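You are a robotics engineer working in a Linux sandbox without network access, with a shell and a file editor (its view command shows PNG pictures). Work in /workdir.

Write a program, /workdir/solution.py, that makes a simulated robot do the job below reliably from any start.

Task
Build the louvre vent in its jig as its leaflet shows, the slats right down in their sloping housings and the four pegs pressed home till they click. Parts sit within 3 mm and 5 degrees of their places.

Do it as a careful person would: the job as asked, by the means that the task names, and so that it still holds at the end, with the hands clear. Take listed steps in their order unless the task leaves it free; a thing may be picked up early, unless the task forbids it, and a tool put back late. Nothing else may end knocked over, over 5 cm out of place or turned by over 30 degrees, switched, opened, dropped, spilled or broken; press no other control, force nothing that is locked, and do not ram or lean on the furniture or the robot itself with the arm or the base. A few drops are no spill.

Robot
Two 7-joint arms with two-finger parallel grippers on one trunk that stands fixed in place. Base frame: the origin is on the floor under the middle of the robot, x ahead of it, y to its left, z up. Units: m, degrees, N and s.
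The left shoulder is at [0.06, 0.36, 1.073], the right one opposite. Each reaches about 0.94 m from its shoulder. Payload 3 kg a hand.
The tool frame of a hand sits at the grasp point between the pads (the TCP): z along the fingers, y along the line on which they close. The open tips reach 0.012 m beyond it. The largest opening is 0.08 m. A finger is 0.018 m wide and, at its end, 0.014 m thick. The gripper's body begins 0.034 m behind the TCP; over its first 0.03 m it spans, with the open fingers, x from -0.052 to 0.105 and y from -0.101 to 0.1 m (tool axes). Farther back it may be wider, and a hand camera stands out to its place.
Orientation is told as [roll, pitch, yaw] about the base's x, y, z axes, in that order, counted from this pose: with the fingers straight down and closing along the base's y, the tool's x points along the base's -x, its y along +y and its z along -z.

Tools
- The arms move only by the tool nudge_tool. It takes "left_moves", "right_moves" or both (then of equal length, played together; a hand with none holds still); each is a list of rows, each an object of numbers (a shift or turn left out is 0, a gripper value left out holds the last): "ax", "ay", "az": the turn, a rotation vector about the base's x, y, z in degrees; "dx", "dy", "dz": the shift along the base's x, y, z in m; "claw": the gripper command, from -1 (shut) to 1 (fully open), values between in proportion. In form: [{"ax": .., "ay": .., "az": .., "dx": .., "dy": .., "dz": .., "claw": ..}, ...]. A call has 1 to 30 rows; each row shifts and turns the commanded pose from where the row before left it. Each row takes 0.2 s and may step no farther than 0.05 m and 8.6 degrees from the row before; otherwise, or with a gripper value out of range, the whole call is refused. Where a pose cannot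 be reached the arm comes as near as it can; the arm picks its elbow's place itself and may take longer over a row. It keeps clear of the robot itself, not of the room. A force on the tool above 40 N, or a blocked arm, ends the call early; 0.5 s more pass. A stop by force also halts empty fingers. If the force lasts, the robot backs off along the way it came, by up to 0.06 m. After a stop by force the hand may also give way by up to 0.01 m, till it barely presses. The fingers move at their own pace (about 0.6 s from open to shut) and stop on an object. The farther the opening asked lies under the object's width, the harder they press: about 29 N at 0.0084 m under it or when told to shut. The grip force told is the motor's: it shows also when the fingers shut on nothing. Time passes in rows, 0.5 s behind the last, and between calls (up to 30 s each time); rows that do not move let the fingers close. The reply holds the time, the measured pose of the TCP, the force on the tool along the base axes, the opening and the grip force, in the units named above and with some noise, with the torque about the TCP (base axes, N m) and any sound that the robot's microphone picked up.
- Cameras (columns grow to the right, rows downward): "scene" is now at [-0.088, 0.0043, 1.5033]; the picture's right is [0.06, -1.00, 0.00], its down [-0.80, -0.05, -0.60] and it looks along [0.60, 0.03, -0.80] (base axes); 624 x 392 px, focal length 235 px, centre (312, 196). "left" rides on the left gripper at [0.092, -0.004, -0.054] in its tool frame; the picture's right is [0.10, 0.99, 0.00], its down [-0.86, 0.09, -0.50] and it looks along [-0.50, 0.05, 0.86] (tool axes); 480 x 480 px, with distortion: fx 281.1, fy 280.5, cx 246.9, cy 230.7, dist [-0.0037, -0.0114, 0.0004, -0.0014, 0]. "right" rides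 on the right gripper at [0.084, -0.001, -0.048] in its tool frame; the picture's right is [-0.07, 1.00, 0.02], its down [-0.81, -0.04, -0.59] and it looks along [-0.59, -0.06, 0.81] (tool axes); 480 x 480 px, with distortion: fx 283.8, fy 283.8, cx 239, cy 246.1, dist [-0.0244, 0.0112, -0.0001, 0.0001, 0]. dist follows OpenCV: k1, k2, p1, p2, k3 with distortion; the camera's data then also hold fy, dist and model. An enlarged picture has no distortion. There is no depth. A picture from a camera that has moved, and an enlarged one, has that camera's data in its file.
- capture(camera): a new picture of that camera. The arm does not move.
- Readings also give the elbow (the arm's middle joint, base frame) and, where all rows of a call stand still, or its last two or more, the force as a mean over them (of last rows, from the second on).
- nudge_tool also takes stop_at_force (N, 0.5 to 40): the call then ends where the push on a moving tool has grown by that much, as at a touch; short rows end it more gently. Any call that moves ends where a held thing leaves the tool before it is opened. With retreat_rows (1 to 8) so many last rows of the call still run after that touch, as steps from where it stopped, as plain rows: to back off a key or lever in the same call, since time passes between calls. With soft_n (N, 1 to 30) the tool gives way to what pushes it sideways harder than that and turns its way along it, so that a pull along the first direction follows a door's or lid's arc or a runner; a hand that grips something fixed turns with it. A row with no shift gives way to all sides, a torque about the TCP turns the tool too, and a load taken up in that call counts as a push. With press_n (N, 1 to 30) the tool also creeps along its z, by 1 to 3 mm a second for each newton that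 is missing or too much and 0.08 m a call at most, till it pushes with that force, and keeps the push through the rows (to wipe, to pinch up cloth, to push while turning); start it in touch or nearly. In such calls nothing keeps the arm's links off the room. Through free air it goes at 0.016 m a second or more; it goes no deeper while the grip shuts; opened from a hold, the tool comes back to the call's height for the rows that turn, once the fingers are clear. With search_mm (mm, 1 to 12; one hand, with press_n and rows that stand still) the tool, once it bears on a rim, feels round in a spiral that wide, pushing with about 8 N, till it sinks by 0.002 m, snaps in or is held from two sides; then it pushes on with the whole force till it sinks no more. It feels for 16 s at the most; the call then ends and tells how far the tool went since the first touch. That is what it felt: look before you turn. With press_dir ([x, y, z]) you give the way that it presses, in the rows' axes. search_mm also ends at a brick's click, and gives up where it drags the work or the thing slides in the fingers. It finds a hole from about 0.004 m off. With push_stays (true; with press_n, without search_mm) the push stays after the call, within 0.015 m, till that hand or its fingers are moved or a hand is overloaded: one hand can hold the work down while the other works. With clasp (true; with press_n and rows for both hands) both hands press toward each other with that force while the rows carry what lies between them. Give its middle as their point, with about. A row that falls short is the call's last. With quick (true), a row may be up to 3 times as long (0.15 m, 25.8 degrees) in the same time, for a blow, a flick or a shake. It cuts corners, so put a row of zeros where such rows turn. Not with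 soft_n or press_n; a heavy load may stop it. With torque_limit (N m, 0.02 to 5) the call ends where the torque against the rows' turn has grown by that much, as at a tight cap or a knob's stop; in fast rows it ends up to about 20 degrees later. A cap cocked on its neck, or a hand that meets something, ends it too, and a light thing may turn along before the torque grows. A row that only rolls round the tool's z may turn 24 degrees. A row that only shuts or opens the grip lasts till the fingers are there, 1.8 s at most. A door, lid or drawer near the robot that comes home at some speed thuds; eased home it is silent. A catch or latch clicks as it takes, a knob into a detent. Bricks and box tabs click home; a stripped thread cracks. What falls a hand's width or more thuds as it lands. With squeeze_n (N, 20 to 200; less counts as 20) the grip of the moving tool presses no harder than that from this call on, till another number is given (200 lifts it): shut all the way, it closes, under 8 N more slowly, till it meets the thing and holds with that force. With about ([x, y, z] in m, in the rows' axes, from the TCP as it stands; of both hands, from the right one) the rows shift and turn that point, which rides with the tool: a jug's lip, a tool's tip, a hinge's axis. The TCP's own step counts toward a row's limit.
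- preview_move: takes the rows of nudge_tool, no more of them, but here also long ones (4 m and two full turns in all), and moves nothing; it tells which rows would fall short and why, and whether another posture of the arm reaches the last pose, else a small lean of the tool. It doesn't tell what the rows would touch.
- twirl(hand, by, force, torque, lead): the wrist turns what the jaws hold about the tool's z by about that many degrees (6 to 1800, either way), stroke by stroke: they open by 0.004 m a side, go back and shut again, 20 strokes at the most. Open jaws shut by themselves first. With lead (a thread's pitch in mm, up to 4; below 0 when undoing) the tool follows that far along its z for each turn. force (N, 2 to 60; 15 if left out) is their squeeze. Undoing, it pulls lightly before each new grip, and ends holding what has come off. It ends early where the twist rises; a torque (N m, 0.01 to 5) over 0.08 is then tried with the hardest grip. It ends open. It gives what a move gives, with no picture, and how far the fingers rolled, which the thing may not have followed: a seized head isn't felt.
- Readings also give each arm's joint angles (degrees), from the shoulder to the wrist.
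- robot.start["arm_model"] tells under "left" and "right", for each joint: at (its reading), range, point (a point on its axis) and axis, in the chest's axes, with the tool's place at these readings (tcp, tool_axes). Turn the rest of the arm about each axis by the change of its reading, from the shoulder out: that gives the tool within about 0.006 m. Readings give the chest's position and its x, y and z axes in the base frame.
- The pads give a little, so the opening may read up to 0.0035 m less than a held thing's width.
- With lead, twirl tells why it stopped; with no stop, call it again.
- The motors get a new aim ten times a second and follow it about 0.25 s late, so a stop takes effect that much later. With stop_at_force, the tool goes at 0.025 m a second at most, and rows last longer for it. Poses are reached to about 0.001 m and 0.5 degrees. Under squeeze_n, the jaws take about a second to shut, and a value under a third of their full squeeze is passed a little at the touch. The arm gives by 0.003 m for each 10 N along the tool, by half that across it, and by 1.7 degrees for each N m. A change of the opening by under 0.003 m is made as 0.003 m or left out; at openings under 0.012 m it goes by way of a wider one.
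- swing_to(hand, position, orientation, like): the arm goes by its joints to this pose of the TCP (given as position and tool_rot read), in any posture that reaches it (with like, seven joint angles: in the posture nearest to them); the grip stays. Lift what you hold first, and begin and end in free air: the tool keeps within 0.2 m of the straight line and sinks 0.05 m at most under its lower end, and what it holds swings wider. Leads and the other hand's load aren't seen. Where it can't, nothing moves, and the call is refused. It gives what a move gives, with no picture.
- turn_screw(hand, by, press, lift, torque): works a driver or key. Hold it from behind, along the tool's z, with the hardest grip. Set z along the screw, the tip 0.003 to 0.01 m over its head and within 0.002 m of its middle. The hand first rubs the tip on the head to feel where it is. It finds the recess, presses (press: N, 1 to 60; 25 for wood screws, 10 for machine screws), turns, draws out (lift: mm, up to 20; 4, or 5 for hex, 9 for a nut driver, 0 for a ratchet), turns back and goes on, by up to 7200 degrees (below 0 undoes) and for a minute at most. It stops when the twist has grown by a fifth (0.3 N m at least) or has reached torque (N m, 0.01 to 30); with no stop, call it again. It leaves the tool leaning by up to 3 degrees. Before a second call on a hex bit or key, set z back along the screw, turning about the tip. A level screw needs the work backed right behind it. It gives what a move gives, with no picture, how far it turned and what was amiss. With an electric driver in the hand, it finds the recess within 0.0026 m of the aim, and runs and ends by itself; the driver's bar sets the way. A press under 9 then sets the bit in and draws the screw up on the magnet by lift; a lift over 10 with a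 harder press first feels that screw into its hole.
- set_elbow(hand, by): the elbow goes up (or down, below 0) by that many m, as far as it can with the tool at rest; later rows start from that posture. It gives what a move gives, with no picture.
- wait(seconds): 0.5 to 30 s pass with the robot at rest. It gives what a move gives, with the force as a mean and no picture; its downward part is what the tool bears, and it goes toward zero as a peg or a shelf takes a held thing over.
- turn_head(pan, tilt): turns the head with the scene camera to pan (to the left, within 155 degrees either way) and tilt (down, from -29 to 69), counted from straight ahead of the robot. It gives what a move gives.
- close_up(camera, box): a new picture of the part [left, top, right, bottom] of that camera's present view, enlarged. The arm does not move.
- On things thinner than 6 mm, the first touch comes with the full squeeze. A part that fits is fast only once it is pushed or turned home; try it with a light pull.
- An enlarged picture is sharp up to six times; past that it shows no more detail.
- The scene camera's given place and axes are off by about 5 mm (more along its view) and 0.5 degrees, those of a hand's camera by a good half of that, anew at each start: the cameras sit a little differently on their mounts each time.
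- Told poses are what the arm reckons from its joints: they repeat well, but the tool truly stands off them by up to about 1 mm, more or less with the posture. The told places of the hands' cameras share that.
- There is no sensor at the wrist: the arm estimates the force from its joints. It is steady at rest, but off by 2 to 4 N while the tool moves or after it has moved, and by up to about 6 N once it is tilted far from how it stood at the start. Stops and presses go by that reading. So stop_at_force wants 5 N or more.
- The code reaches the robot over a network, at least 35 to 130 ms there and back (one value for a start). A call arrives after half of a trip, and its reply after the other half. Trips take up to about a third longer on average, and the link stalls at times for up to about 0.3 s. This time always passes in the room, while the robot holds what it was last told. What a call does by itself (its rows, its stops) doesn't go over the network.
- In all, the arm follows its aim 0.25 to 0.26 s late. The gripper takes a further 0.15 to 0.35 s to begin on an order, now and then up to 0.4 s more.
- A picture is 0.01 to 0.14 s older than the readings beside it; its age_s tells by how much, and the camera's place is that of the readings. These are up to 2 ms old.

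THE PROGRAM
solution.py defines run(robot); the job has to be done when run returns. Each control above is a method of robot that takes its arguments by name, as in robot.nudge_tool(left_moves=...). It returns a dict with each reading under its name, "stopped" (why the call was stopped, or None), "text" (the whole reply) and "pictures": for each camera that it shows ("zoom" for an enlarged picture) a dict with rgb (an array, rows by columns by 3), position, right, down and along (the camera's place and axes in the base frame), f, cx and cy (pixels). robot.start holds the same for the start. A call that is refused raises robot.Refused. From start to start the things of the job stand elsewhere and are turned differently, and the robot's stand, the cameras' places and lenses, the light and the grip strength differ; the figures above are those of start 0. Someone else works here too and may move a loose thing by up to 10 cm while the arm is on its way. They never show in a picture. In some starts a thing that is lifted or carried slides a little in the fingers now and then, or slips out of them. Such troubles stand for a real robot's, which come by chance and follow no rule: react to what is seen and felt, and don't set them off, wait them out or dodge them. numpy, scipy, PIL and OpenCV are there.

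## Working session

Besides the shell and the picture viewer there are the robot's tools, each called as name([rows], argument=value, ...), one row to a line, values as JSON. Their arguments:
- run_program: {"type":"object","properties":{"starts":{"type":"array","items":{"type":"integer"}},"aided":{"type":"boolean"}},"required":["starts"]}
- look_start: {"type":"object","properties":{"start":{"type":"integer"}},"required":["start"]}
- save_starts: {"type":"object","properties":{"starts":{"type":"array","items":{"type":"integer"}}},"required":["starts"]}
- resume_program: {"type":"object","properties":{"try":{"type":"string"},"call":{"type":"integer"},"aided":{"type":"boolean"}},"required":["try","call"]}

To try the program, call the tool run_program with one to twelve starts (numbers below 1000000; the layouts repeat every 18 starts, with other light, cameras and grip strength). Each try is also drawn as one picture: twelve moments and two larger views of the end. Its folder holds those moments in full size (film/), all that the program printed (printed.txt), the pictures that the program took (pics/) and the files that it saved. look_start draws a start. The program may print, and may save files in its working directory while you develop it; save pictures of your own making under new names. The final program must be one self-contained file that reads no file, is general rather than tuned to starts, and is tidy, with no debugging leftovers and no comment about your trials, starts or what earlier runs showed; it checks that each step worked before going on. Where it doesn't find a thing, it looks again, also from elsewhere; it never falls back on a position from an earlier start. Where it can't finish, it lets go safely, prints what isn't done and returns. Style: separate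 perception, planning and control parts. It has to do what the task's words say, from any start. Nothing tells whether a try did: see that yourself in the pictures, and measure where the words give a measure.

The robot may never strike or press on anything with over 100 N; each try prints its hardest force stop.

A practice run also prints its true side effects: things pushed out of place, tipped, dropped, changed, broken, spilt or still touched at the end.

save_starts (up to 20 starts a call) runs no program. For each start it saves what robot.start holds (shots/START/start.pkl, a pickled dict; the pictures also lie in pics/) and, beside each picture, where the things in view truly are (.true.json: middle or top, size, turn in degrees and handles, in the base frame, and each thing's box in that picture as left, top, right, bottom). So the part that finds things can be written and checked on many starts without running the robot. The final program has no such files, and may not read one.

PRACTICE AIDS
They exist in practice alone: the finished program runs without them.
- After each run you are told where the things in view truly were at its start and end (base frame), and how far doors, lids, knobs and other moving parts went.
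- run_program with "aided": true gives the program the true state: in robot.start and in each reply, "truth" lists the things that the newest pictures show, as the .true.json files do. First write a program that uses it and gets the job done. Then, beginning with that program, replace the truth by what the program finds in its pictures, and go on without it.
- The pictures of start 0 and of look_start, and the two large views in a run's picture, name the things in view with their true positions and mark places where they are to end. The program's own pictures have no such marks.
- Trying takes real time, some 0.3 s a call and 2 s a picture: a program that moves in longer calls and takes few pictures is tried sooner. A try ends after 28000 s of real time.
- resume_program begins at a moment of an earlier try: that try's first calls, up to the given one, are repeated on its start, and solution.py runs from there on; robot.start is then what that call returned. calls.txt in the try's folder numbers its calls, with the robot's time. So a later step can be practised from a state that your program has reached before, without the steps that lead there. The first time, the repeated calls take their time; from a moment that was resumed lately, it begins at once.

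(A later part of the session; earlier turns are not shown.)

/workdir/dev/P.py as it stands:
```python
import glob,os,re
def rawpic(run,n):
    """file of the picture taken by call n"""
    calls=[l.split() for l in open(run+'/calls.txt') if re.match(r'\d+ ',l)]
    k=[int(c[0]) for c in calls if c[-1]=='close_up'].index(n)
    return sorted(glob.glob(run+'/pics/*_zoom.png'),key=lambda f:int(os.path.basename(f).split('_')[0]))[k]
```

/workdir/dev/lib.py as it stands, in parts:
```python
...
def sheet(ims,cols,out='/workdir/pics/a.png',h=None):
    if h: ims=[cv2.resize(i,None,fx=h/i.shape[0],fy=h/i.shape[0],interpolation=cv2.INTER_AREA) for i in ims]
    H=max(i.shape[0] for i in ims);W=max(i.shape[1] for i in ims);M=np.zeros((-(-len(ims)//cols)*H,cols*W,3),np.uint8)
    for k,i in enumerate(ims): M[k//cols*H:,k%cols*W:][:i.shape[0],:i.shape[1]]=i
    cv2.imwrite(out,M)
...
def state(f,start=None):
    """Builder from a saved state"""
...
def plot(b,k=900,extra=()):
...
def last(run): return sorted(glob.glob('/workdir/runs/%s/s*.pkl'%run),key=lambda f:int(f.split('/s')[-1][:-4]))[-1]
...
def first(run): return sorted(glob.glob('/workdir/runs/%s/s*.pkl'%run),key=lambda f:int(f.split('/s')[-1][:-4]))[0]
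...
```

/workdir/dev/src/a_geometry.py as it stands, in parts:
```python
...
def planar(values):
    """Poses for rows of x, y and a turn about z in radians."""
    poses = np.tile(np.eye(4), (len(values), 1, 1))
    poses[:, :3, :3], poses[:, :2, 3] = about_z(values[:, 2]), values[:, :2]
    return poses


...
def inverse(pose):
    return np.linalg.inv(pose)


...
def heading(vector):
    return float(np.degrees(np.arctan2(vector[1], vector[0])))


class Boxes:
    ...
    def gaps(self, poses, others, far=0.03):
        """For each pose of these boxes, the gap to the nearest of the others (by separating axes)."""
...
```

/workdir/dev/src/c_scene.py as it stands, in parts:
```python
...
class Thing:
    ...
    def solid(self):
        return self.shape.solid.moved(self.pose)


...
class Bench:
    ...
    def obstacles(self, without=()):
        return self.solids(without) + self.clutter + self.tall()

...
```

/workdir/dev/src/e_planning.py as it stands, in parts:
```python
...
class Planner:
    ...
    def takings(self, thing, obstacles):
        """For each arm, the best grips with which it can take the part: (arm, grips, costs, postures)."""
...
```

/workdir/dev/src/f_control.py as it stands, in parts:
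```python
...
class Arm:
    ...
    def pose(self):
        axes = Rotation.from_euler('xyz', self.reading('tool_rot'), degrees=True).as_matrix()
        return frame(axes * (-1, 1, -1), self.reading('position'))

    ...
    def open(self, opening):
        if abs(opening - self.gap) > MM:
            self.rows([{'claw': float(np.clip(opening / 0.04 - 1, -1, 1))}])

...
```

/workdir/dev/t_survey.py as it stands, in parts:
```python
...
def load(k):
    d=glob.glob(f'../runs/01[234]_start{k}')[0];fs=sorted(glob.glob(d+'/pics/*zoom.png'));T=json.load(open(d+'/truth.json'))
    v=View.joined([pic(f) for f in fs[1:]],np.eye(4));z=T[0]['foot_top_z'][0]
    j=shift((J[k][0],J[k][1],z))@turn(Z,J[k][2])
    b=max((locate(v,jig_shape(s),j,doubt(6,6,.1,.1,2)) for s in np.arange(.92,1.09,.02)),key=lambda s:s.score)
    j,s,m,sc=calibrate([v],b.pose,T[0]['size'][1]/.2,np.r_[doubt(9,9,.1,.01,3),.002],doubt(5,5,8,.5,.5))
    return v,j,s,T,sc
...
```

View /workdir/pics/a.png

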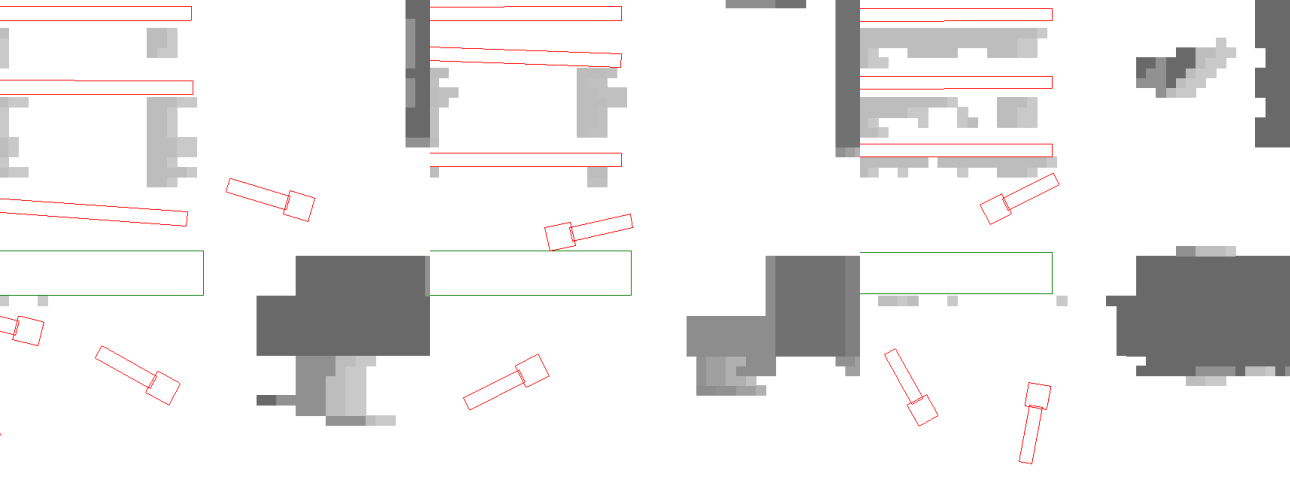

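run_program(starts=[7,2,11,0,1,5,9], aided=true)

```text
start 7: the program ran to its end; ended at 639 s after 421 calls; force stops 0; side effects: none; picture: runs/025_start7/film.png
truly, at the start (base frame, m): left stile middle [0.453, 0.109, 0.735], turned 168.0 degrees; lapped rail middle [0.363, -0.067, 0.735], turned -32.0 degrees; right stile middle [0.341, 0.161, 0.735], turned 177.0 degrees; lapped rail middle [0.662, -0.083, 0.735], turned 178.0 degrees; cedar slat middle [0.816, 0.061, 0.739], turned -2.0 degrees; cedar slat middle [0.818, 0.123, 0.739], turned -4.0 degrees; cedar slat middle [0.819, 0.149, 0.739], turned -2.0 degrees; cedar slat middle [0.821, 0.193, 0.739], turned -2.0 degrees; oak peg middle [0.682, -0.037, 0.721], turned -107.0 degrees; oak peg middle [0.742, -0.032, 0.721], turned 89.0 degrees; oak peg middle [0.812, -0.075, 0.721], turned -91.0 degrees; oak peg middle [0.867, 0.016, 0.721], turned -54.0 degrees; louvre vent leaflet middle [0.61, 0.323, 0.85], turned -2.0 degrees; manifold leaflet middle [0.618, 0.546, 0.85], turned 178.0 degrees; brass bathroom bolt middle [0.925, -0.044, 0.737], turned -14.0 degrees
truly, at the end (base frame, m): left stile middle [0.532, 0.107, 0.747], turned -2.0 degrees; lapped rail middle [0.363, -0.067, 0.735], turned -32.0 degrees; right stile middle [0.674, 0.103, 0.747], turned -2.0 degrees; lapped rail middle [0.662, -0.083, 0.735], turned 178.0 degrees; cedar slat middle [0.603, 0.155, 0.75], turned -2.0 degrees; cedar slat middle [0.601, 0.088, 0.75], turned -2.0 degrees; cedar slat middle [0.602, 0.121, 0.75], turned -2.0 degrees; cedar slat middle [0.421, 0.089, 0.719], turned -179.0 degrees; oak peg middle [0.682, -0.037, 0.721], turned -107.0 degrees; oak peg middle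 [0.742, -0.032, 0.721], turned 89.0 degrees; oak peg middle [0.812, -0.075, 0.721], turned -91.0 degrees; oak peg middle [0.867, 0.016, 0.721], turned -54.0 degrees
Setback: the slat can't be made out in the fingers.
Setback: the slat can't be made out in the fingers.
Setback: the slat can't be made out in the fingers.
Setback: the left arm was stopped on its way: stopped (left hand): the held thing left the tool; the commanded pose is now the measured one.
Setback: there is no way to bring a part to the slat 1.
Stopped: the slat 1 could not be fitted.
Not done: slat 1, back rail, front rail, back right peg, back left peg, front right peg, front left peg.

start 2: the program ran to its end; ended at 1001 s after 649 calls; force stops 0; side effects: none; picture: runs/025_start2/film.png
truly, at the start (base frame, m): left stile middle [0.438, 0.181, 0.739], turned -175.0 degrees; lapped rail middle [0.398, 0.015, 0.739], turned -176.0 degrees; right stile middle [0.602, 0.052, 0.739], turned -86.0 degrees; lapped rail middle [0.354, 0.155, 0.739], turned -87.0 degrees; cedar slat middle [0.788, 0.177, 0.738], turned 3.0 degrees; cedar slat middle [0.776, 0.25, 0.743], turned 8.0 degrees; cedar slat middle [0.77, 0.294, 0.743], turned 8.0 degrees; cedar slat middle [0.764, 0.338, 0.743], turned 8.0 degrees; oak peg middle [0.737, 0.019, 0.725], turned -128.0 degrees; oak peg middle [0.749, 0.103, 0.725], turned -123.0 degrees; oak peg middle [0.901, 0.2, 0.725], turned -125.0 degrees; oak peg middle [0.836, 0.084, 0.725], turned -137.0 degrees; louvre vent leaflet middle [0.534, 0.43, 0.854], turned 8.0 degrees; manifold leaflet middle [0.505, 0.651, 0.854], turned -172.0 degrees
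truly, at the end (base frame, m): left stile middle [0.493, 0.205, 0.752], turned 8.0 degrees; lapped rail middle [0.552, 0.306, 0.752], turned -172.0 degrees; right stile middle [0.635, 0.224, 0.752], turned 8.0 degrees; lapped rail middle [0.577, 0.123, 0.752], turned 8.0 degrees; cedar slat middle [0.566, 0.197, 0.755], turned 8.0 degrees; cedar slat middle [0.556, 0.265, 0.755], turned 8.0 degrees; cedar slat middle [0.562, 0.231, 0.755], turned 8.0 degrees; cedar slat middle [0.571, 0.163, 0.755], turned 8.0 degrees; oak peg middle [0.622, 0.315, 0.761], turned -48.0 degrees; oak peg middle [0.481, 0.296, 0.761], turned -90.0 degrees; oak peg middle [0.505, 0.113, 0.761], turned 124.0 degrees; oak peg middle [0.647, 0.132, 0.761], turned -71.0 degrees
Setback: the fingers did not get the peg.
Setback: the peg is not where it was seen.
The louvre vent is built.

start 11: the program ran to its end; ended at 803 s after 548 calls; force stops 0; side effects: none; picture: runs/025_start11/film.png
truly, at the start (base frame, m): left stile middle [0.426, 0.06, 0.73], turned 37.0 degrees; lapped rail middle [0.431, -0.082, 0.73], turned -6.0 degrees; right stile middle [0.324, 0.007, 0.73], turned 2.0 degrees; lapped rail middle [0.61, -0.052, 0.73], turned 16.0 degrees; cedar slat middle [0.808, 0.06, 0.733], turned -2.0 degrees; cedar slat middle [0.81, 0.101, 0.733], turned -2.0 degrees; cedar slat middle [0.811, 0.141, 0.733], turned -2.0 degrees; cedar slat middle [0.813, 0.182, 0.733], turned -2.0 degrees; oak peg middle [0.733, -0.07, 0.717], turned -162.0 degrees; oak peg middle [0.788, -0.081, 0.717], turned -178.0 degrees; oak peg middle [0.862, -0.107, 0.717], turned -102.0 degrees; oak peg middle [0.86, 0.031, 0.717], turned 89.0 degrees; louvre vent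 leaflet middle [0.565, 0.324, 0.838], turned -3.0 degrees; manifold leaflet middle [0.608, 0.542, 0.838], turned 175.0 degrees; brass bathroom bolt middle [0.94, -0.043, 0.734], turned -2.0 degrees
truly, at the end (base frame, m): left stile middle [0.529, 0.102, 0.741], turned -2.0 degrees; lapped rail middle [0.591, 0.015, 0.741], turned -2.0 degrees; right stile middle [0.66, 0.097, 0.742], turned -2.0 degrees; lapped rail middle [0.598, 0.184, 0.741], turned -2.0 degrees; cedar slat middle [0.593, 0.052, 0.744], turned 178.0 degrees; cedar slat middle [0.594, 0.083, 0.744], turned -2.0 degrees; cedar slat middle [0.595, 0.115, 0.744], turned -2.0 degrees; cedar slat middle [0.596, 0.146, 0.744], turned -2.0 degrees; oak peg middle [0.663, 0.181, 0.75], turned -81.0 degrees; oak peg middle [0.533, 0.186, 0.75], turned -140.0 degrees; oak peg middle [0.656, 0.013, 0.75], turned -80.0 degrees; oak peg middle [0.86, 0.031, 0.717], turned 89.0 degrees
Setback: the back left peg still stands 3.5 mm proud.
Setback: there is no way to bring a part to the front left peg.
Setback: there is no way to bring a part to the front left peg.
Setback: there is no way to bring a part to the front left peg.
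Setback: there is no way to bring a part to the front left peg.
Stopped: the front left peg could not be fitted.
Not done: front left peg.

start 0: the program ran to its end; ended at 917 s after 628 calls; force stops 0; side effects: none; picture: runs/025_start0/film.png
truly, at the start (base frame, m): left stile middle [0.363, 0.069, 0.738], turned -18.0 degrees; lapped rail middle [0.387, -0.118, 0.738], turned -5.0 degrees; right stile middle [0.282, 0.158, 0.738], turned -4.0 degrees; lapped rail middle [0.784, 0.027, 0.738], turned -179.0 degrees; cedar slat middle [0.781, 0.088, 0.742], turned 7.0 degrees; cedar slat middle [0.78, 0.127, 0.742], turned 4.0 degrees; cedar slat middle [0.776, 0.155, 0.742], turned 4.0 degrees; cedar slat middle [0.773, 0.198, 0.742], turned 4.0 degrees; oak peg middle [0.562, -0.076, 0.724], turned -112.0 degrees; oak peg middle [0.744, -0.072, 0.724], turned -97.0 degrees; oak peg middle [0.818, -0.034, 0.724], turned 103.0 degrees; oak peg middle [0.843, -0.099, 0.724], turned -110.0 degrees; louvre vent leaflet middle [0.551, 0.309, 0.854], turned 4.0 degrees; manifold leaflet middle [0.537, 0.531, 0.854], turned -176.0 degrees
truly, at the end (base frame, m): left stile middle [0.496, 0.087, 0.75], turned 4.0 degrees; lapped rail middle [0.559, 0.18, 0.75], turned 4.0 degrees; right stile middle [0.634, 0.095, 0.75], turned 4.0 degrees; lapped rail middle [0.571, 0.002, 0.75], turned -177.0 degrees; cedar slat middle [0.561, 0.14, 0.753], turned 4.0 degrees; cedar slat middle [0.564, 0.107, 0.753], turned 4.0 degrees; cedar slat middle [0.566, 0.074, 0.753], turned 4.0 degrees; cedar slat middle [0.568, 0.041, 0.753], turned 4.0 degrees; oak peg middle [0.639, 0.007, 0.759], turned -68.0 degrees; oak peg middle [0.49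, 0.176, 0.759], turned -157.0 degrees; oak peg middle [0.628, 0.184, 0.759], turned -75.0 degrees; oak peg middle [0.501, -0.002, 0.759], turned -45.0 degrees; louvre vent leaflet middle [0.551, 0.309, 0.854], turned 4.0 degrees
The louvre vent is built.

start 1: the program ran to its end; ended at 1066 s after 708 calls; force stops 1, the hardest at 40 N; side effects: none; picture: runs/025_start1/film.png
truly, at the start (base frame, m): left stile middle [0.62, -0.001, 0.736], turned -99.0 degrees; lapped rail middle [0.444, -0.05, 0.736], turned -18.0 degrees; right stile middle [0.298, 0.12, 0.736], turned 7.0 degrees; lapped rail middle [0.364, 0.121, 0.736], turned -84.0 degrees; cedar slat middle [0.787, 0.155, 0.74], turned 9.0 degrees; cedar slat middle [0.781, 0.199, 0.74], turned 9.0 degrees; cedar slat middle [0.774, 0.243, 0.74], turned 9.0 degrees; cedar slat middle [0.767, 0.287, 0.74], turned 9.0 degrees; oak peg middle [0.703, 0.035, 0.722], turned -23.0 degrees; oak peg middle [0.711, 0.104, 0.722], turned -70.0 degrees; oak peg middle [0.847, 0.063, 0.722], turned 31.0 degrees; oak peg middle [0.873, 0.132, 0.722], turned 125.0 degrees; louvre vent leaflet middle [0.536, 0.376, 0.85], turned 9.0 degrees; manifold leaflet middle [0.502, 0.596, 0.85], turned -171.0 degrees
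truly, at the end (base frame, m): left stile middle [0.498, 0.149, 0.749], turned 9.0 degrees; lapped rail middle [0.555, 0.25, 0.749], turned 9.0 degrees; right stile middle [0.639, 0.17, 0.749], turned 9.0 degrees; lapped rail middle [0.583, 0.068, 0.749], turned 8.0 degrees; cedar slat middle [0.562, 0.21, 0.752], turned 9.0 degrees; cedar slat middle [0.567, 0.176, 0.752], turned 9.0 degrees; cedar slat middle [0.571, 0.142, 0.752], turned 9.0 degrees; cedar slat middle [0.576, 0.108, 0.752], turned 9.0 degrees; oak peg middle [0.485, 0.24, 0.758], turned -130.0 degrees; oak peg middle [0.626, 0.261, 0.758], turned -39.0 degrees; oak peg middle [0.512, 0.058, 0.758], turned -129.0 degrees; oak peg middle [0.653, 0.079, 0.758], turned -35.0 degrees
Setback: the slat can't be made out in the fingers.
Setback: the peg is not where it was seen.
Setback: the peg is not where it was seen.
Setback: the peg is not where it was seen.
The louvre vent is built.

start 5: the program ran to its end; ended at 1436 s after 786 calls; force stops 1, the hardest at 40 N; side effects: none; picture: runs/025_start5/film.png
truly, at the start (base frame, m): left stile middle [0.393, 0.102, 0.746], turned 9.0 degrees; lapped rail middle [0.504, -0.048, 0.746], turned 21.0 degrees; right stile middle [0.323, 0.043, 0.746], turned -165.0 degrees; lapped rail middle [0.669, -0.044, 0.747], turned -52.0 degrees; cedar slat middle [0.778, 0.117, 0.75], turned 7.0 degrees; cedar slat middle [0.773, 0.161, 0.75], turned 7.0 degrees; cedar slat middle [0.767, 0.204, 0.75], turned 7.0 degrees; cedar slat middle [0.761, 0.247, 0.75], turned 7.0 degrees; oak peg middle [0.756, -0.029, 0.732], turned 160.0 degrees; oak peg middle [0.835, -0.009, 0.732], turned 166.0 degrees; oak peg middle [0.849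, 0.029, 0.732], turned 4.0 degrees; oak peg middle [0.882, 0.14, 0.732], turned -98.0 degrees; louvre vent leaflet middle [0.541, 0.344, 0.861], turned 8.0 degrees; manifold leaflet middle [0.503, 0.562, 0.861], turned -173.0 degrees
truly, at the end (base frame, m): left stile middle [0.491, 0.116, 0.759], turned 7.0 degrees; lapped rail middle [0.549, 0.214, 0.759], turned 8.0 degrees; right stile middle [0.63, 0.134, 0.759], turned 8.0 degrees; lapped rail middle [0.573, 0.035, 0.759], turned 7.0 degrees; cedar slat middle [0.554, 0.174, 0.761], turned 7.0 degrees; cedar slat middle [0.559, 0.141, 0.761], turned -173.0 degrees; cedar slat middle [0.563, 0.108, 0.761], turned 7.0 degrees; cedar slat middle [0.567, 0.075, 0.761], turned 7.0 degrees; oak peg middle [0.618, 0.223, 0.768], turned -66.0 degrees; oak peg middle [0.48, 0.205, 0.768], turned -144.0 degrees; oak peg middle [0.809, 0.022, 0.732], turned -58.0 degrees; oak peg middle [0.642, 0.044, 0.768], turned -40.0 degrees; louvre vent leaflet middle [0.541, 0.344, 0.861], turned 8.0 degrees
Setback: the peg is not where it was seen.
Setback: the peg is not where it was seen.
Setback: the peg is not where it was seen.
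Setback: the peg is not where it was seen.
Setback: the peg is not where it was seen.
Setback: the peg is not where it was seen.
Setback: the peg is not where it was seen.
Setback: the peg is not where it was seen.
Setback: there is no way to bring a part to the front left peg.
Stopped: the front left peg could not be fitted.
Not done: front left peg.

start 9: the program ran to its end; ended at 910 s after 628 calls; force stops 0; side effects: none; picture: runs/025_start9/film.png
truly, at the start (base frame, m): left stile middle [0.427, 0.223, 0.74], turned 11.0 degrees; lapped rail middle [0.389, 0.083, 0.74], turned -17.0 degrees; right stile middle [0.272, 0.269, 0.74], turned -161.0 degrees; lapped rail middle [0.584, 0.073, 0.74], turned -18.0 degrees; cedar slat middle [0.773, 0.228, 0.744], turned 2.0 degrees; cedar slat middle [0.772, 0.274, 0.744], turned 2.0 degrees; cedar slat middle [0.77, 0.32, 0.744], turned 2.0 degrees; cedar slat middle [0.769, 0.366, 0.744], turned 2.0 degrees; oak peg middle [0.687, 0.118, 0.725], turned -143.0 degrees; oak peg middle [0.733, 0.063, 0.725], turned -84.0 degrees; oak peg middle [0.835, 0.094, 0.725], turned -73.0 degrees; oak peg middle [0.808, 0.192, 0.725], turned -70.0 degrees; louvre vent leaflet middle [0.55, 0.479, 0.851], turned 2.0 degrees; manifold leaflet middle [0.552, 0.706, 0.851], turned 179.0 degrees; brass bathroom bolt middle [0.911, 0.142, 0.741], turned 2.0 degrees
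truly, at the end (base frame, m): left stile middle [0.484, 0.258, 0.753], turned 2.0 degrees; lapped rail middle [0.56, 0.167, 0.753], turned 2.0 degrees; right stile middle [0.63, 0.263, 0.753], turned 2.0 degrees; lapped rail middle [0.554, 0.355, 0.753], turned 2.0 degrees; cedar slat middle [0.556, 0.313, 0.756], turned 2.0 degrees; cedar slat middle [0.557, 0.278, 0.756], turned 2.0 degrees; cedar slat middle [0.558, 0.243, 0.756], turned 2.0 degrees; cedar slat middle [0.558, 0.208, 0.756], turned -178.0 degrees; oak peg middle [0.481, 0.353, 0.762], turned -46.0 degrees; oak peg middle [0.627, 0.358, 0.762], turned -70.0 degrees; oak peg middle [0.486, 0.164, 0.762], turned -16.0 degrees; oak peg middle [0.634, 0.169, 0.762], turned -100.0 degrees
Setback: the rail is not where it was seen.
The louvre vent is built.
```

```bash
cd /workdir && W=200 dev/L 7 | tail -42 | grep -v take_in; dev/L 1 'HARD|POST|SETBACK'; dev/L 5 'HARD|POST'
```

```text
slat 2 felt 0.3 seen 0.5
#244 PLAN 9s left slat [0.21 0.1] -> [-0.12 -0.15] cost 9.1 grip [-69 0 24] w8 s12 tilts [24 24] rise 0
 #256 take 0.85 [-0.3 0.2 0 0.1 -0.2 -0.2] gap 7.2
#265 PLAN 0s left slat [-0.12 -0.15] -> slat 1 cost 2.12 grip [35 0 19] w8 s0 tilts [24 46] rise 3
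   #266 swing off [39 24 5 141 2 -10 -6] [37 25 10 140 22 -9 -23]
 #275 take 0.84 [-3 0.4 -0.7 -0.1 0.3 0.7] gap 7.6
 #281 sight [63 86 86] [74] slid [-0.5 0.1 -0.9 0 0 0.1] drift [0.4 0.6 0.3] at [-0.8 0.8 68.9 0.2 -0.4 -0.4] F [-1 -2 1]
 #285 level slid [0.7 -0.1 1.6 0 -0.1 -0.1] gap 7.6
 #288 sight [77 74] [75] slid [-0.6 0 -1.1 0 0.1 0] drift [0.1 0.5 0.2] at [0 -1.5 47.5 0.2 -0.1 0] F [0 -1 1]
 #292 sight [67 82] [66] slid [-0.1 0.1 0 0 1.2 0] drift [-0.1 0.6 0.1] at [0.3 0.2 27.2 0.1 -1 -0.1] F [0 -1 1]
#295 SETBACK the slat can't be made out in the fingers
   #298 swing_to was refused: it found no way there; nothing moved
   #306 nudge_tool row 6 (left hand): F changed by as much as was asked; the c []
#315 PLAN 0s left slat [-0.24 0.07] -> slat 1 cost 2.42 grip [35 0 19] w8 s0 tilts [24 46] rise 3
 #325 take 0.88 [-0.6 0.1 -0.1 -0.3 0.3 0] gap 7.6
 #331 sight [59 82 85] [76] slid [-0.7 0.1 -0.8 0 0 0.1] drift [0.2 0.3 0.2] at [-0.1 0.5 67.3 -0.2 -0.3 -0.2] F [-1 -1 3]
 #335 level slid [0.9 -0.1 2 0 -0.2 -0.1] gap 7.6
 #338 sight [62 79] [77] slid [-1.7 0 -1 0 0.1 0] drift [0.1 0.2 0.2] at [-0.9 -0.7 47.8 -0.2 -0.1 0] F [-1 -2 0]
 #342 sight [80 80] [68] drift [-0.3 0.5 0.1] at [-0.3 -0.2 28 -0.1 0 -0.1] F [1 -2 2]
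#345 SETBACK the slat can't be made out in the fingers
   #353 nudge_tool row 7 (left hand): F changed by as much as was asked; the c []
#362 PLAN 0s left slat [-0.24 -0.01] -> slat 1 cost 2.42 grip [35 0 19] w8 s0 tilts [24 46] rise 3
 #372 take 0.9 [-0.6 0.2 -0.2 -0.3 0 -0.3] gap 7.6
 #378 sight [61 82 83] [67] slid [-1 0 -0.2 0 0 0] drift [0.4 0.3 -0.1] at [-0.4 -0.3 68.1 0.1 0.2 -0.1] F [-1 -1 2]
 #382 level slid [0.6 0 1.2 0 -0.2 0] gap 7.6
 #385 sight [73 73] [73] slid [-0.6 -0.1 -1.1 0 0.1 -0.1] drift [-0.1 0.1 0.2] at [-0.7 -1 47 0.1 0.3 0.3] F [0 -2 2]
   #387 nudge_tool row 7 (left hand): F changed by as much as was asked; the c []
 #389 sight [68 84] [72] slid [-0.1 0.1 0 0 1.8 0] drift [0 0.4 0.2] at [0.3 0 37.9 0 -1.9 -0.2] F [1 -1 5]
 #394 level slid [0.6 0 1.1 -0.1 -0.3 0] gap 7.6
 #397 sight [79 78] [74] slid [-0.5 0 -1.5 0 0.1 0.1] drift [-0.1 0.1 0.1] at [-0.4 -0.6 47.1 0.1 0 0.1] F [1 -2 2]
 #401 sight [80 82] [68] drift [0.1 0.1 -0.1] at [0.5 0.4 28.7 0 0.2 0] F [0 -2 3]
#404 SETBACK the slat can't be made out in the fingers
   #407 swing_to was refused: it found no way there; nothing moved
   #409 swing_to ft hand): the held thing left the tool; the commanded pose  []
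   #409 swing off [34 14 6 134 -5 57 -183] [33 13 6 138 -9 34 -132]
#409 SETBACK the left arm was stopped on its way: stopped (left hand): the held thing left the tool; the commanded pose is now the measured one
#420 SETBACK there is no way to bring a part to the slat 1
end 640s real
/workdir/runs/025_start1
#274 SETBACK the slat can't be made out in the fingers
   #475 HARD stopped in row 7 (left hand): the force on the tool passed its limit at 40 N (the readings are from after the stop); the commanded pose is now the measured o
#480 SETBACK the peg is not where it was seen
#619 SETBACK the peg is not where it was seen
#641 SETBACK the peg is not where it was seen
/workdir/runs/025_start5
   #686 HARD stopped in row 10 (left hand): the force on the tool passed its limit at 40 N (the readings are from after the stop); the commanded pose is now the measured 
```

```bash
cd /workdir && cat > /tmp/t.py <<'EOF'
sheet([cv2.imread('/workdir/runs/%s/v%03d.jpg'%x) for x in (('025_start7',292),('025_start7',295),('025_start1',274))],3)
EOF
dev/R < /tmp/t.py; W=200 dev/L 1 | grep -B6 -A3 '#274 SETB'
```

```text
#248 PLAN 0s left slat [0.22 0.1] -> slat 1 cost 3.77 grip [35 0 18] w8 s0 tilts [12 41] rise 3
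 #257 take 0.59 [0.6 -1 0.5 -0.1 -0.3 0] gap 7.5
 #260 sight [83 87 88] [73] drift [0.1 -0.1 -0.3] at [-0.7 0.1 67.5 0.3 -0.3 -0.1] F [0 -1 -2]
 #264 level slid [0.4 -0.2 1.4 -0.1 -0.2 0] gap 7.5
 #267 sight [67 86] [73] slid [-2 0.1 -0.8 0.2 0.1 0] drift [0 -0.1 -0.4] at [-0.6 1.4 47.8 0 -0.1 0] F [1 -3 -4]
 #271 sight [86 87] [72] drift [-0.1 0.1 -0.5] at [-0.8 0.1 29.4 0.1 0.4 0.1] F [1 -3 -2]
#274 SETBACK the slat can't be made out in the fingers
#291 take_in 0s missing {}
#291 PLAN 1s left slat [0 -0.17] -> slat 1 cost 0.69 grip [0 0 16] w8 s0 tilts [0 40] rise 3
 #302 take 0.82 [3.9 -0.7 -4.6 0 -0.4 0.2] gap 7.5
```

View /workdir/pics/a.png

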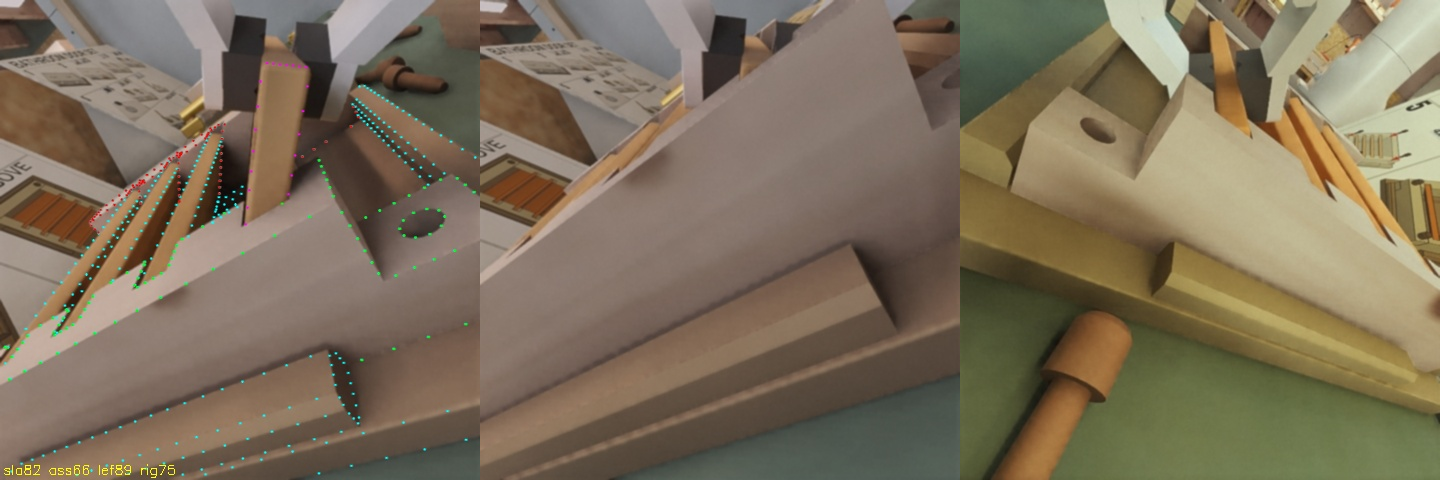

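```bash
cd /workdir && for d in runs/01[5-9]* runs/02*; do n=$(grep -c ' take [0-9]' $d/log.txt); echo -n "$(basename $d):$n:$(grep -E 'left the tool|has left|thing left' $d/log.txt | grep -v SETBACK | awk '{printf "%s%s,", $1, substr($2,1,2)}') "; done; echo; W=190 dev/L 5 | sed -n '/rail felt/,$p' | grep -vE 'sight|pressed|inspect|swing' | tail -62
```

```text
015_start6:1: 016_start6:5: 017_start11:6: 017_start13:3: 017_start6:10:#296nu,#346nu, 018_start11:13: 018_start13:6: 018_start6:12: 019_start13:17:#602sw,#639sw, 019_start2:17: 019_start4:17: 019_start6:12:#376sw, 019_start8:9:#203sw, 022_start0:0: 022_start1:9: 022_start3:17: 022_start4:14: 022_start5:0: 022_start6:16:#259nu, 023_start1:: 024_start0:9: 024_start1:9: 024_start5:0: 024_start7:28:#456nu, 024_start8:18:#234nu, 024_start9:10: 025_start0:17: 025_start1:20: 025_start11:12: 025_start2:18: 025_start5:21: 025_start7:9:#409sw, 025_start9:15: 
#518 PLAN 14s right peg [0.24 -0.16] -> [-0.04 -0.17] cost 9.07 grip [-9 -6 1] w50 s0 tilts [24 24] rise 0
 #527 take 0.87 [0.2 -0.3 -0.1 0.3 0 0] gap 49.2
#535 PLAN 1s right peg [-0.04 -0.17] -> back left peg cost 2.4 grip [-8 0 21] w14 s0 tilts [42 43] rise 18
 #545 take 0.91 [0.2 -0.6 1.2 0.1 0 0] gap 12.9
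   #569 ['heard: snap']
back left peg felt -0.1 seen 0.4
#573 PLAN 13s left peg [0.32 -0.03] -> [0.33 0.02] cost 5.98 grip [-22 0 20] w0 s0 tilts [36 36] rise 0
   #583 nudge_tool row 9 (left hand): F changed by as much as was asked; the c []
 #584 wipe [5.4 49.71 0] [4.2 47.4 -14.1] [-2 -1.6 4.2]
#585 PLAN 1s left peg [0.33 0.02] -> [0.04 -0.17] cost 5.46 grip [-9 1 1] w50 s0 tilts [24 24] rise 0
 #589 take 0.12 [0 0 0 0 0 0] gap 79.5
#589 SETBACK the peg is not where it was seen
#599 take_in 4s missing {}
#599 PLAN 14s left peg [0.32 -0.03] -> [0.32 0.02] cost 5.47 grip [-22 -3 20] w0 s0 tilts [24 24] rise 0
   #606 nudge_tool row 9 (left hand): F changed by as much as was asked; the c []
 #607 wipe [-4.9 49.76 0] [-5.4 44 -13.1] [-5 -5.1 7]
#608 PLAN 1s left peg [0.32 0.02] -> [-0.02 -0.17] cost 4.9 grip [-9 -1 1] w50 s0 tilts [24 24] rise 0
 #613 take 0.14 [0 0 0 0 0 0] gap 79.9
#613 SETBACK the peg is not where it was seen
#623 take_in 4s missing {}
#623 PLAN 12s right peg [0.27 -0.13] -> [0.22 -0.13] cost 23.41 grip [-19 6 -2] w0 s0 tilts [36 36] rise 0
   #629 nudge_tool row 9 (right hand): F changed by as much as was asked; the  []
 #630 wipe [-49.75 -4.98 0] [-48.3 -6.1 1.2] [5.2 -0.6 5.9]
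#631 PLAN 7s left peg [0.22 -0.13] -> [0.13 -0.13] cost 3 grip [-21 6 20] w0 s0 tilts [12 12] rise 0
#636 SETBACK the peg is not where it was seen
#645 take_in 4s missing {}
#645 PLAN 14s left peg [0.23 -0.13] -> [0.14 -0.13] cost 4.49 grip [-20 6 27] w0 s0 tilts [12 12] rise 0
#649 SETBACK the peg is not where it was seen
#658 take_in 4s missing {'peg': 1}
#662 take_in 1s missing {'peg': 1}
#665 take_in 1s missing {'peg': 1}
#668 take_in 2s missing {'peg': 1}
#671 take_in 3s missing {'peg': 1}
#674 take_in 1s missing {'peg': 1}
#677 take_in 1s missing {'peg': 1}
#677 PLAN 5s left peg [0.29 -0.03] -> [0.31 -0.07] cost 7.96 grip [-22 -3 18] w0 s0 tilts [24 24] rise 0
   #685 nudge_tool row 8 (left hand): F changed by as much as was asked; the c []
   #686 nudge_tool row 10 (left hand): F passed its limit at 40 N (the reading []
   #686 HARD stopped in row 10 (left hand): the force on the tool passed its limit at 40 N (the readings are from after the stop); the commanded pose is now the measured one
 #686 wipe [20.93 -34.09 0] [17.9 -27.6 -4.7] [-1.3 1.2 2.4]
#687 PLAN 4s left peg [0.31 -0.07] -> [-0.04 -0.17] cost 8.12 grip [-8 0 20] w14 s15 tilts [36 36] rise 0
 #691 take 0.36 [0 0 0 0 0 0] gap 79.9
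#691 SETBACK the peg is not where it was seen
#701 take_in 4s missing {'peg': 1}
#704 take_in 2s missing {'peg': 1}
#707 take_in 1s missing {'peg': 1}
#710 take_in 2s missing {'peg': 1}
#713 take_in 3s missing {'peg': 1}
#716 take_in 1s missing {'peg': 1}
#719 take_in 1s missing {'peg': 1}
#719 PLAN 5s left peg [0.29 -0.04] -> [0.04 -0.17] cost 7.47 grip [-10 0 -9] w8 s15 tilts [24 24] rise 0
 #730 take 0.92 [-0.4 -0.1 0 -0.2 0.1 0] gap 6.6
   #736 nudge_tool row 7 (left hand): F changed by as much as was asked; the c []
#738 PLAN 0s right peg [0.04 -0.17] -> front right peg cost 1.82 grip [-8 0 20] w14 s0 tilts [30 55] rise 18
 #749 take 0.94 [0 0.2 -1.3 -0.3 0 0] gap 12.9
   #772 ['heard: snap']
front right peg felt 0.8 seen 0.1
#779 take_in 1s missing {'peg': 1}
#782 take_in 1s missing {'peg': 1}
#785 take_in 2s missing {}
#785 SETBACK there is no way to bring a part to the front left peg
end 1417s realgrep: runs/023_start1/log.txt: No such file or directory
grep: runs/023_start1/log.txt: No such file or directory
```

```bash
cd /workdir && cat >> dev/lib.py <<'EOF'
def zoomplot(b,k=2000,extra=(),x=(.13,.43),y=(-.2,.1)):
    im=plot(b,k,extra); return im[int((.2-y[1])*k):int((.2-y[0])*k),int((.33+x[0])*k):int((.33+x[1])*k)]
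def V(run,n): return cv2.imread('/workdir/runs/%s/v%03d.jpg'%(run,n))
def S(run,n): return '/workdir/runs/%s/s%03d.pkl'%(run,n)
EOF
cat > /tmp/t.py <<'EOF'
r='025_start5'
sheet([zoomplot(state(S(r,573))),V(r,589),V(r,636),zoomplot(state(last(r))),V(r,785),zoomplot(state(last('025_start11')))],3,h=440)
EOF
dev/R < /tmp/t.py; dev/T 5 peg 570 790
```

```text
#570 peg -69 89 41 y-151 t0 & peg 69 89 41 y-73 t0; #583 peg 319 -27 6 y165 t90; #584 peg 317 -30 5 y-171 t84; #606 peg 316 -31 6 y-178 t90; #607 peg 293 -28 5 y29 t84; #629 peg 272 -133 5 y-62 t85; #630 peg 232 -134 6 y-91 t90; #631 peg 232 -134 5 y-65 t85; #685 peg 292 -29 5 y28 t85; #686 peg 291 -41 7 y25 t85; #687 peg 291 -38 5 y25 t84; #729 peg 292 -36 6 y37 t83; #730 peg 290 -41 70 y83 t104; #731 peg 38 -169 70 y-94 t104; #732 peg 38 -168 70 y-93 t104; #734 peg 39 -169 60 y-93 t104; #735 peg 40 -169 11 y-95 t102; #736 peg 39 -168 5 y-160 t85; #748 peg 39 -168 5 y-159 t85; #749 peg 39 -168 75 y-159 t85; #750 peg 70 -88 100 y-48 t0; #753 peg 68 -90 91 y-48 t0; #754 peg 68 -90 81 y-49 t0; #757 peg 68 -90 79 y-48 t0; #758 peg 69 -90 64 y-48 t0; #761 peg 69 -90 59 y-48 t0; #764 peg 69 -90 59 y-47 t0; #770 peg 69 -90 56 y-47 t2; #771 peg 69 -89 49 y-47 t2; #772 peg 70 -90 41 y-47 t3; #773 peg 69 -90 41 y-47 t0
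```

View /workdir/pics/a.png

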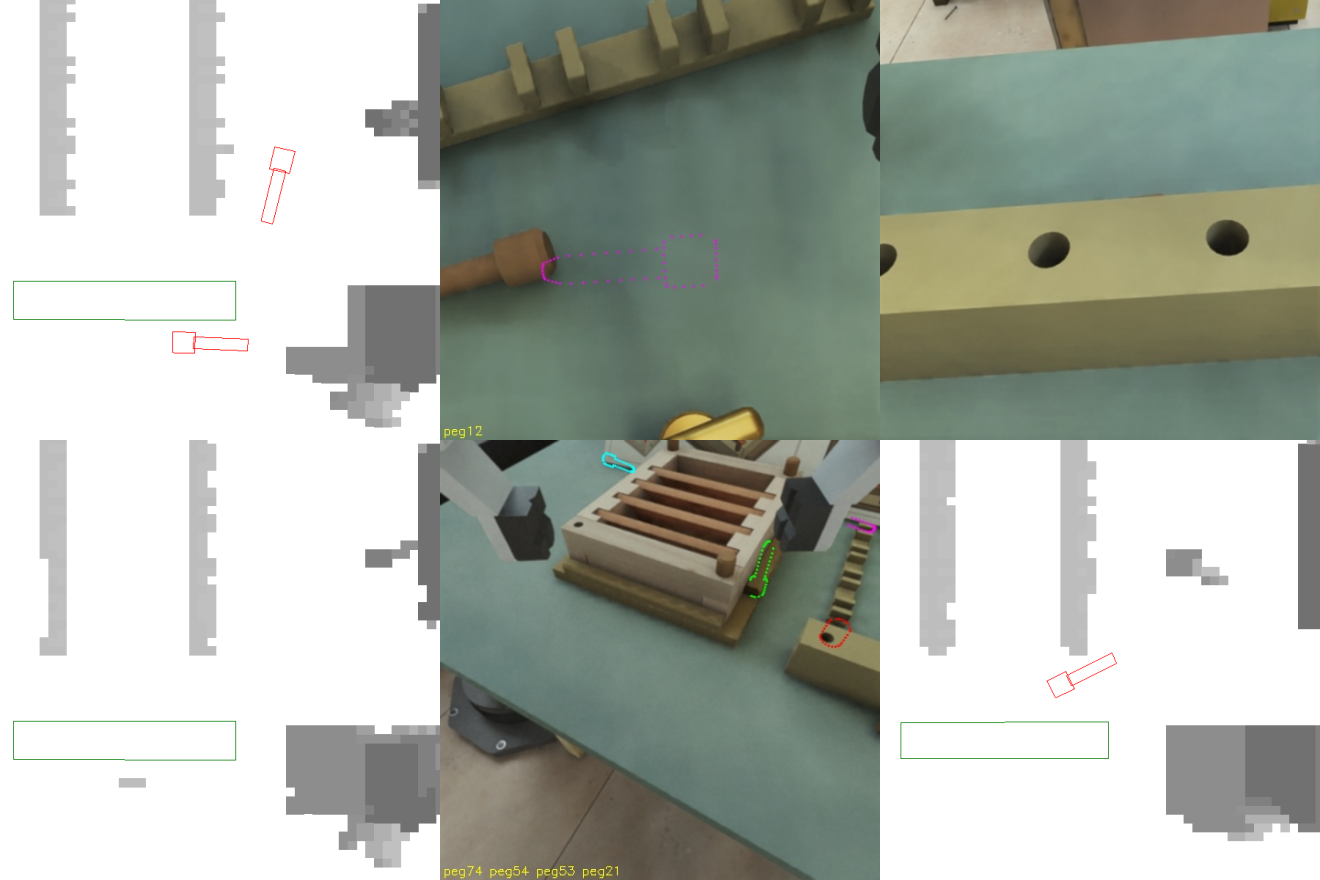

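```bash
cd /workdir && W=190 dev/L 1 | sed -n '/rail felt/,$p' | grep -E 'PLAN|wipe|SETB' | cut -c1-130; dev/T 1 peg 470 480; cat dev/src/d_kinematics.py | sed -n '/def strain/,/return/p'; nproc; ls shots/3/pics; python3 -c "
import json;t=json.load(open('shots/3/pics/000_scene.true.json'));print(type(t));t=t if isinstance(t,list) else list(t.values())[0];print([x for x in t if 'peg' in x['name'] or 'leaflet' in x['name'] or 'jig' in x['name']][-3:])"
```

```text
#369 PLAN 1s left rail [-0.21 -0.01] -> front rail cost 1.44 grip [-1 0 24] w22 s0 tilts [12 12] rise 17
#412 PLAN 2s left peg [0.13 -0.08] -> [-0.14 -0.17] cost 5.36 grip [-6 0 18] w14 s16 tilts [12 12] rise 0
#431 PLAN 1s left peg [-0.14 -0.17] -> back right peg cost 2.34 grip [-8 0 21] w14 s0 tilts [42 43] rise 19
#468 PLAN 7s left peg [0.11 -0.14] -> [0.16 -0.17] cost 1.12 grip [-19 0 20] w0 s0 tilts [0 0] rise 0
 #475 wipe [46.08 -19.41 0] [16.2 -6.3 1.2] [-0.4 -0.5 0.5]
#476 PLAN 1s left peg [0.16 -0.17] -> [-0.14 -0.17] cost 2.62 grip [-5 0 19] w14 s0 tilts [0 0] rise 0
#480 SETBACK the peg is not where it was seen
#489 PLAN 2s left peg [0.13 -0.16] -> [-0.14 -0.17] cost 5.19 grip [-8 0 -11] w8 s0 tilts [0 0] rise 0
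#507 PLAN 1s left peg [-0.14 -0.17] -> back left peg cost 2.59 grip [-7 0 20] w14 s0 tilts [15 70] rise 25
#546 PLAN 4s left peg [0.29 -0.07] -> [-0.14 -0.17] cost 9.24 grip [-11 0 -12] w8 s0 tilts [36 36] rise 0
#563 PLAN 1s right peg [-0.14 -0.17] -> front right peg cost 2.24 grip [-8 0 20] w14 s0 tilts [30 55] rise 19
#604 PLAN 7s left peg [0.26 -0.14] -> [0.19 -0.16] cost 2.8 grip [-22 8 21] w0 s0 tilts [24 24] rise 0
 #614 wipe [-58.64 -38.23 0] [-56.3 -34.5 -14.5] [6.1 3.1 4.8]
#615 PLAN 0s left peg [0.2 -0.17] -> front left peg cost 1.66 grip [-7 0 20] w14 s0 tilts [15 69] rise 19
#619 SETBACK the peg is not where it was seen
#628 PLAN 7s left peg [0.26 -0.14] -> [0.2 -0.16] cost 3.01 grip [-22 8 21] w0 s0 tilts [24 24] rise 0
 #636 wipe [-59.09 -37.53 0] [-54.6 -34.3 -14.6] [8.1 5.5 8.2]
#637 PLAN 0s left peg [0.2 -0.16] -> front left peg cost 1.81 grip [-7 0 20] w14 s0 tilts [15 69] rise 19
#641 SETBACK the peg is not where it was seen
#650 PLAN 1s right peg [0.24 -0.21] -> [-0.14 -0.17] cost 5.29 grip [-9 0 -1] w8 s0 tilts [24 24] rise 0
#667 PLAN 0s left peg [-0.14 -0.17] -> front left peg cost 1.76 grip [-8 0 20] w14 s0 tilts [30 54] rise 19
#474 peg 113 -144 6 y-121 t90; #475 peg 129 -155 5 y40 t86; #476 peg 129 -155 5 y31 t85
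    def strain(self, joints):
        """How awkward postures are: near a joint's limit, twisted, stretched, or with the wrist folded."""
        return ((np.maximum(0, 1 - self.slack(joints) / 25) ** 2).sum(1) * 3
2
000_left.json
000_left.png
000_left.true.json
000_right.json
000_right.png
000_right.true.json
000_scene.json
000_scene.png
000_scene.true.json
<class 'dict'>Traceback (most recent call last):
  File "<string>", line 2, in <module>
    import json;t=json.load(open('shots/3/pics/000_scene.true.json'));print(type(t));t=t if isinstance(t,list) else list(t.values())[0];print([x for x in t if 'peg' in x['name'] or 'leaflet' in x['name'] or 'jig' in x['name']][-3:])
                                                                                                                                                          ^
TypeError: 'float' object is not iterable
```

```bash
cd /workdir && grep -E 'PLAN.* w0 ' runs/*/log.txt | grep -v ' peg ' | cut -c1-150; python3 -c "
import json;t=json.load(open('shots/3/pics/000_scene.true.json'));print(t.keys());print([(x['name'],x['centre'],x['yaw']) for x in t['things'] if 'peg' in x['name'] or 'leaflet' in x['name'] or 'jig' in x['name']])"; sed -n '/def strain/,/^$/p' dev/src/d_kinematics.py; cat > /tmp/t.py <<'EOF'
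P=[]
for d in sorted(glob.glob('/workdir/runs/*_start*')):
    if not glob.glob(d+'/s0*.pkl') or not os.path.exists(d+'/truth.jsonl'): continue
    s=int(d.split('start')[-1]); J=inverse(pickle.load(open(first(os.path.basename(d)),'rb'))['jig']); y0=heading(J[:3,0]); got={}
    for l in open(d+'/truth.jsonl'):
        n,t=json.loads(l)
        if n>150: break
        for x in t:
            if 'oak peg' in x['name']:
                c=(J@[*x['centre'],1])[:3]*1000
                if all(np.hypot(c[0]-a,c[1]-b)>8 for a,b in got): got[round(c[0]),round(c[1])]=round((x['yaw']+y0-90)%360),round(c[2])
    P.append((s,sorted((*k,*v) for k,v in got.items())))
for s,p in dict(P).items(): print(s,p)
EOF
dev/R < /tmp/t.py
```

```text
dict_keys(['time_s', 'things'])
[('oak peg', [0.776, 0.194, 0.719], -71.0), ('oak peg', [0.723, 0.285, 0.719], 5.0), ('oak peg', [0.881, 0.186, 0.719], -99.0), ('oak peg', [0.887, 0.307, 0.719], 153.0), ('louvre vent leaflet', [0.551, 0.525, 0.836], 11.0)]
    def strain(self, joints):
        """How awkward postures are: near a joint's limit, twisted, stretched, or with the wrist folded."""
        return ((np.maximum(0, 1 - self.slack(joints) / 25) ** 2).sum(1) * 3
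                + (joints[:, 2] / 70) ** 2 + (joints[:, 4] / 110) ** 2 + (joints[:, 0] / 150) ** 2
                + (np.maximum(0, 62 - joints[:, 3]) / 15) ** 2 + (np.maximum(0, joints[:, 5] - 100) / 20) ** 2)

11 [(145, -165, 110, 6), (200, -174, 94, 6), (268, -59, 1, 6), (275, -197, 170, 6)]
13 [(46, -152, 266, 6), (103, -141, 181, 6), (201, -141, 291, 6), (251, -167, 291, 6)]
6 [(165, -70, 77, 6), (216, -152, 353, 6), (252, -192, 306, 6), (285, -139, 126, 6)]
2 [(146, -216, 134, 7), (169, -134, 139, 7), (253, -165, 125, 7), (333, -59, 137, 7)]
4 [(54, -186, 234, 6), (135, -197, 216, 6), (157, -105, 39, 26), (253, -136, 131, 5)]
8 [(174, -217, 207, 6), (302, -135, 201, 6), (304, -200, 141, 6), (363, -45, 218, 6)]
1 [(113, -144, 238, 6), (131, -77, 191, 6), (260, -138, 292, 6), (296, -74, 26, 6)]
3 [(121, -51, 263, 6), (154, -151, 187, 6), (256, -180, 159, 6), (286, -62, 51, 6)]
0 [(-13, -166, 154, 6), (169, -174, 169, 6), (245, -141, 9, 6), (266, -207, 156, 6)]
7 [(84, -139, 165, 6), (144, -132, 1, 6), (215, -173, 181, 6), (267, -80, 218, 6)]
9 [(126, -147, 125, 7), (170, -203, 184, 7), (249, -77, 198, 7), (273, -176, 195, 7)]
5 [(173, -178, 62, 6), (254, -169, 68, 6), (273, -133, 266, 6), (320, -27, 164, 6)]
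```

```bash
cd /workdir && cat > dev/t_cover.py <<'EOF'
from lib import *
from multiprocessing import Pool
RUNS=['025_start0','025_start1','025_start2','025_start5','025_start9','025_start11','024_start8','022_start3']
def pegs(b,n,seed=1):
    B=b.bench; sh=B.seats[-1].shape; rng=np.random.default_rng(seed); B.loose=[]; ob=B.obstacles(); out=[]
    while len(out)<n:
        p=B.jig.pose@planar(np.array([[rng.uniform(.2,.35) if rng.random()<.7 else rng.uniform(.1,.2),rng.uniform(-.17,-.02),rng.uniform(0,6.28)]]))[0]@sh.rests[0]
        if sh.solid.gaps(p,ob)[0]>0: out.append(Thing(sh,p))
    return out
def job(r):
    b=state(last(r)); B=b.bench; H=inverse(B.jig.pose); res=[]; t0=time.time()
    for t in pegs(b,20):
        tk=b.planner.takings(t,B.obstacles()); c=min([x[2][0] for x in tk],default=99); res.append((c,t))
    c=np.array([x[0] for x in res]); print(r,'<6:%d <12:%d finite:%d of %d'%((c<6).sum(),(c<12).sum(),(c<99).sum(),len(c)),'%ds'%(time.time()-t0),flush=True)
    B.loose=[t for c,t in res if c>=99]
    return zoomplot(b,1400,[t.solid for c,t in res if 12<=c<99],x=(.07,.43),y=(-.2,.06))
if __name__=='__main__':
    with Pool(2) as p: sheet(p.map(job,RUNS,1),3)
EOF
cd dev; OMP_NUM_THREADS=1 OPENBLAS_NUM_THREADS=1 python3 t_cover.py
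```

```text
025_start1 <6:6 <12:8 finite:8 of 20 7s
025_start0 <6:5 <12:6 finite:6 of 20 8s
025_start5 <6:8 <12:11 finite:11 of 20 6s
025_start2 <6:8 <12:10 finite:10 of 20 7s
025_start11 <6:8 <12:10 finite:10 of 20 6s
025_start9 <6:11 <12:14 finite:14 of 20 7s
024_start8 <6:19 <12:20 finite:20 of 20 5s
022_start3 <6:8 <12:10 finite:10 of 20 6s
```

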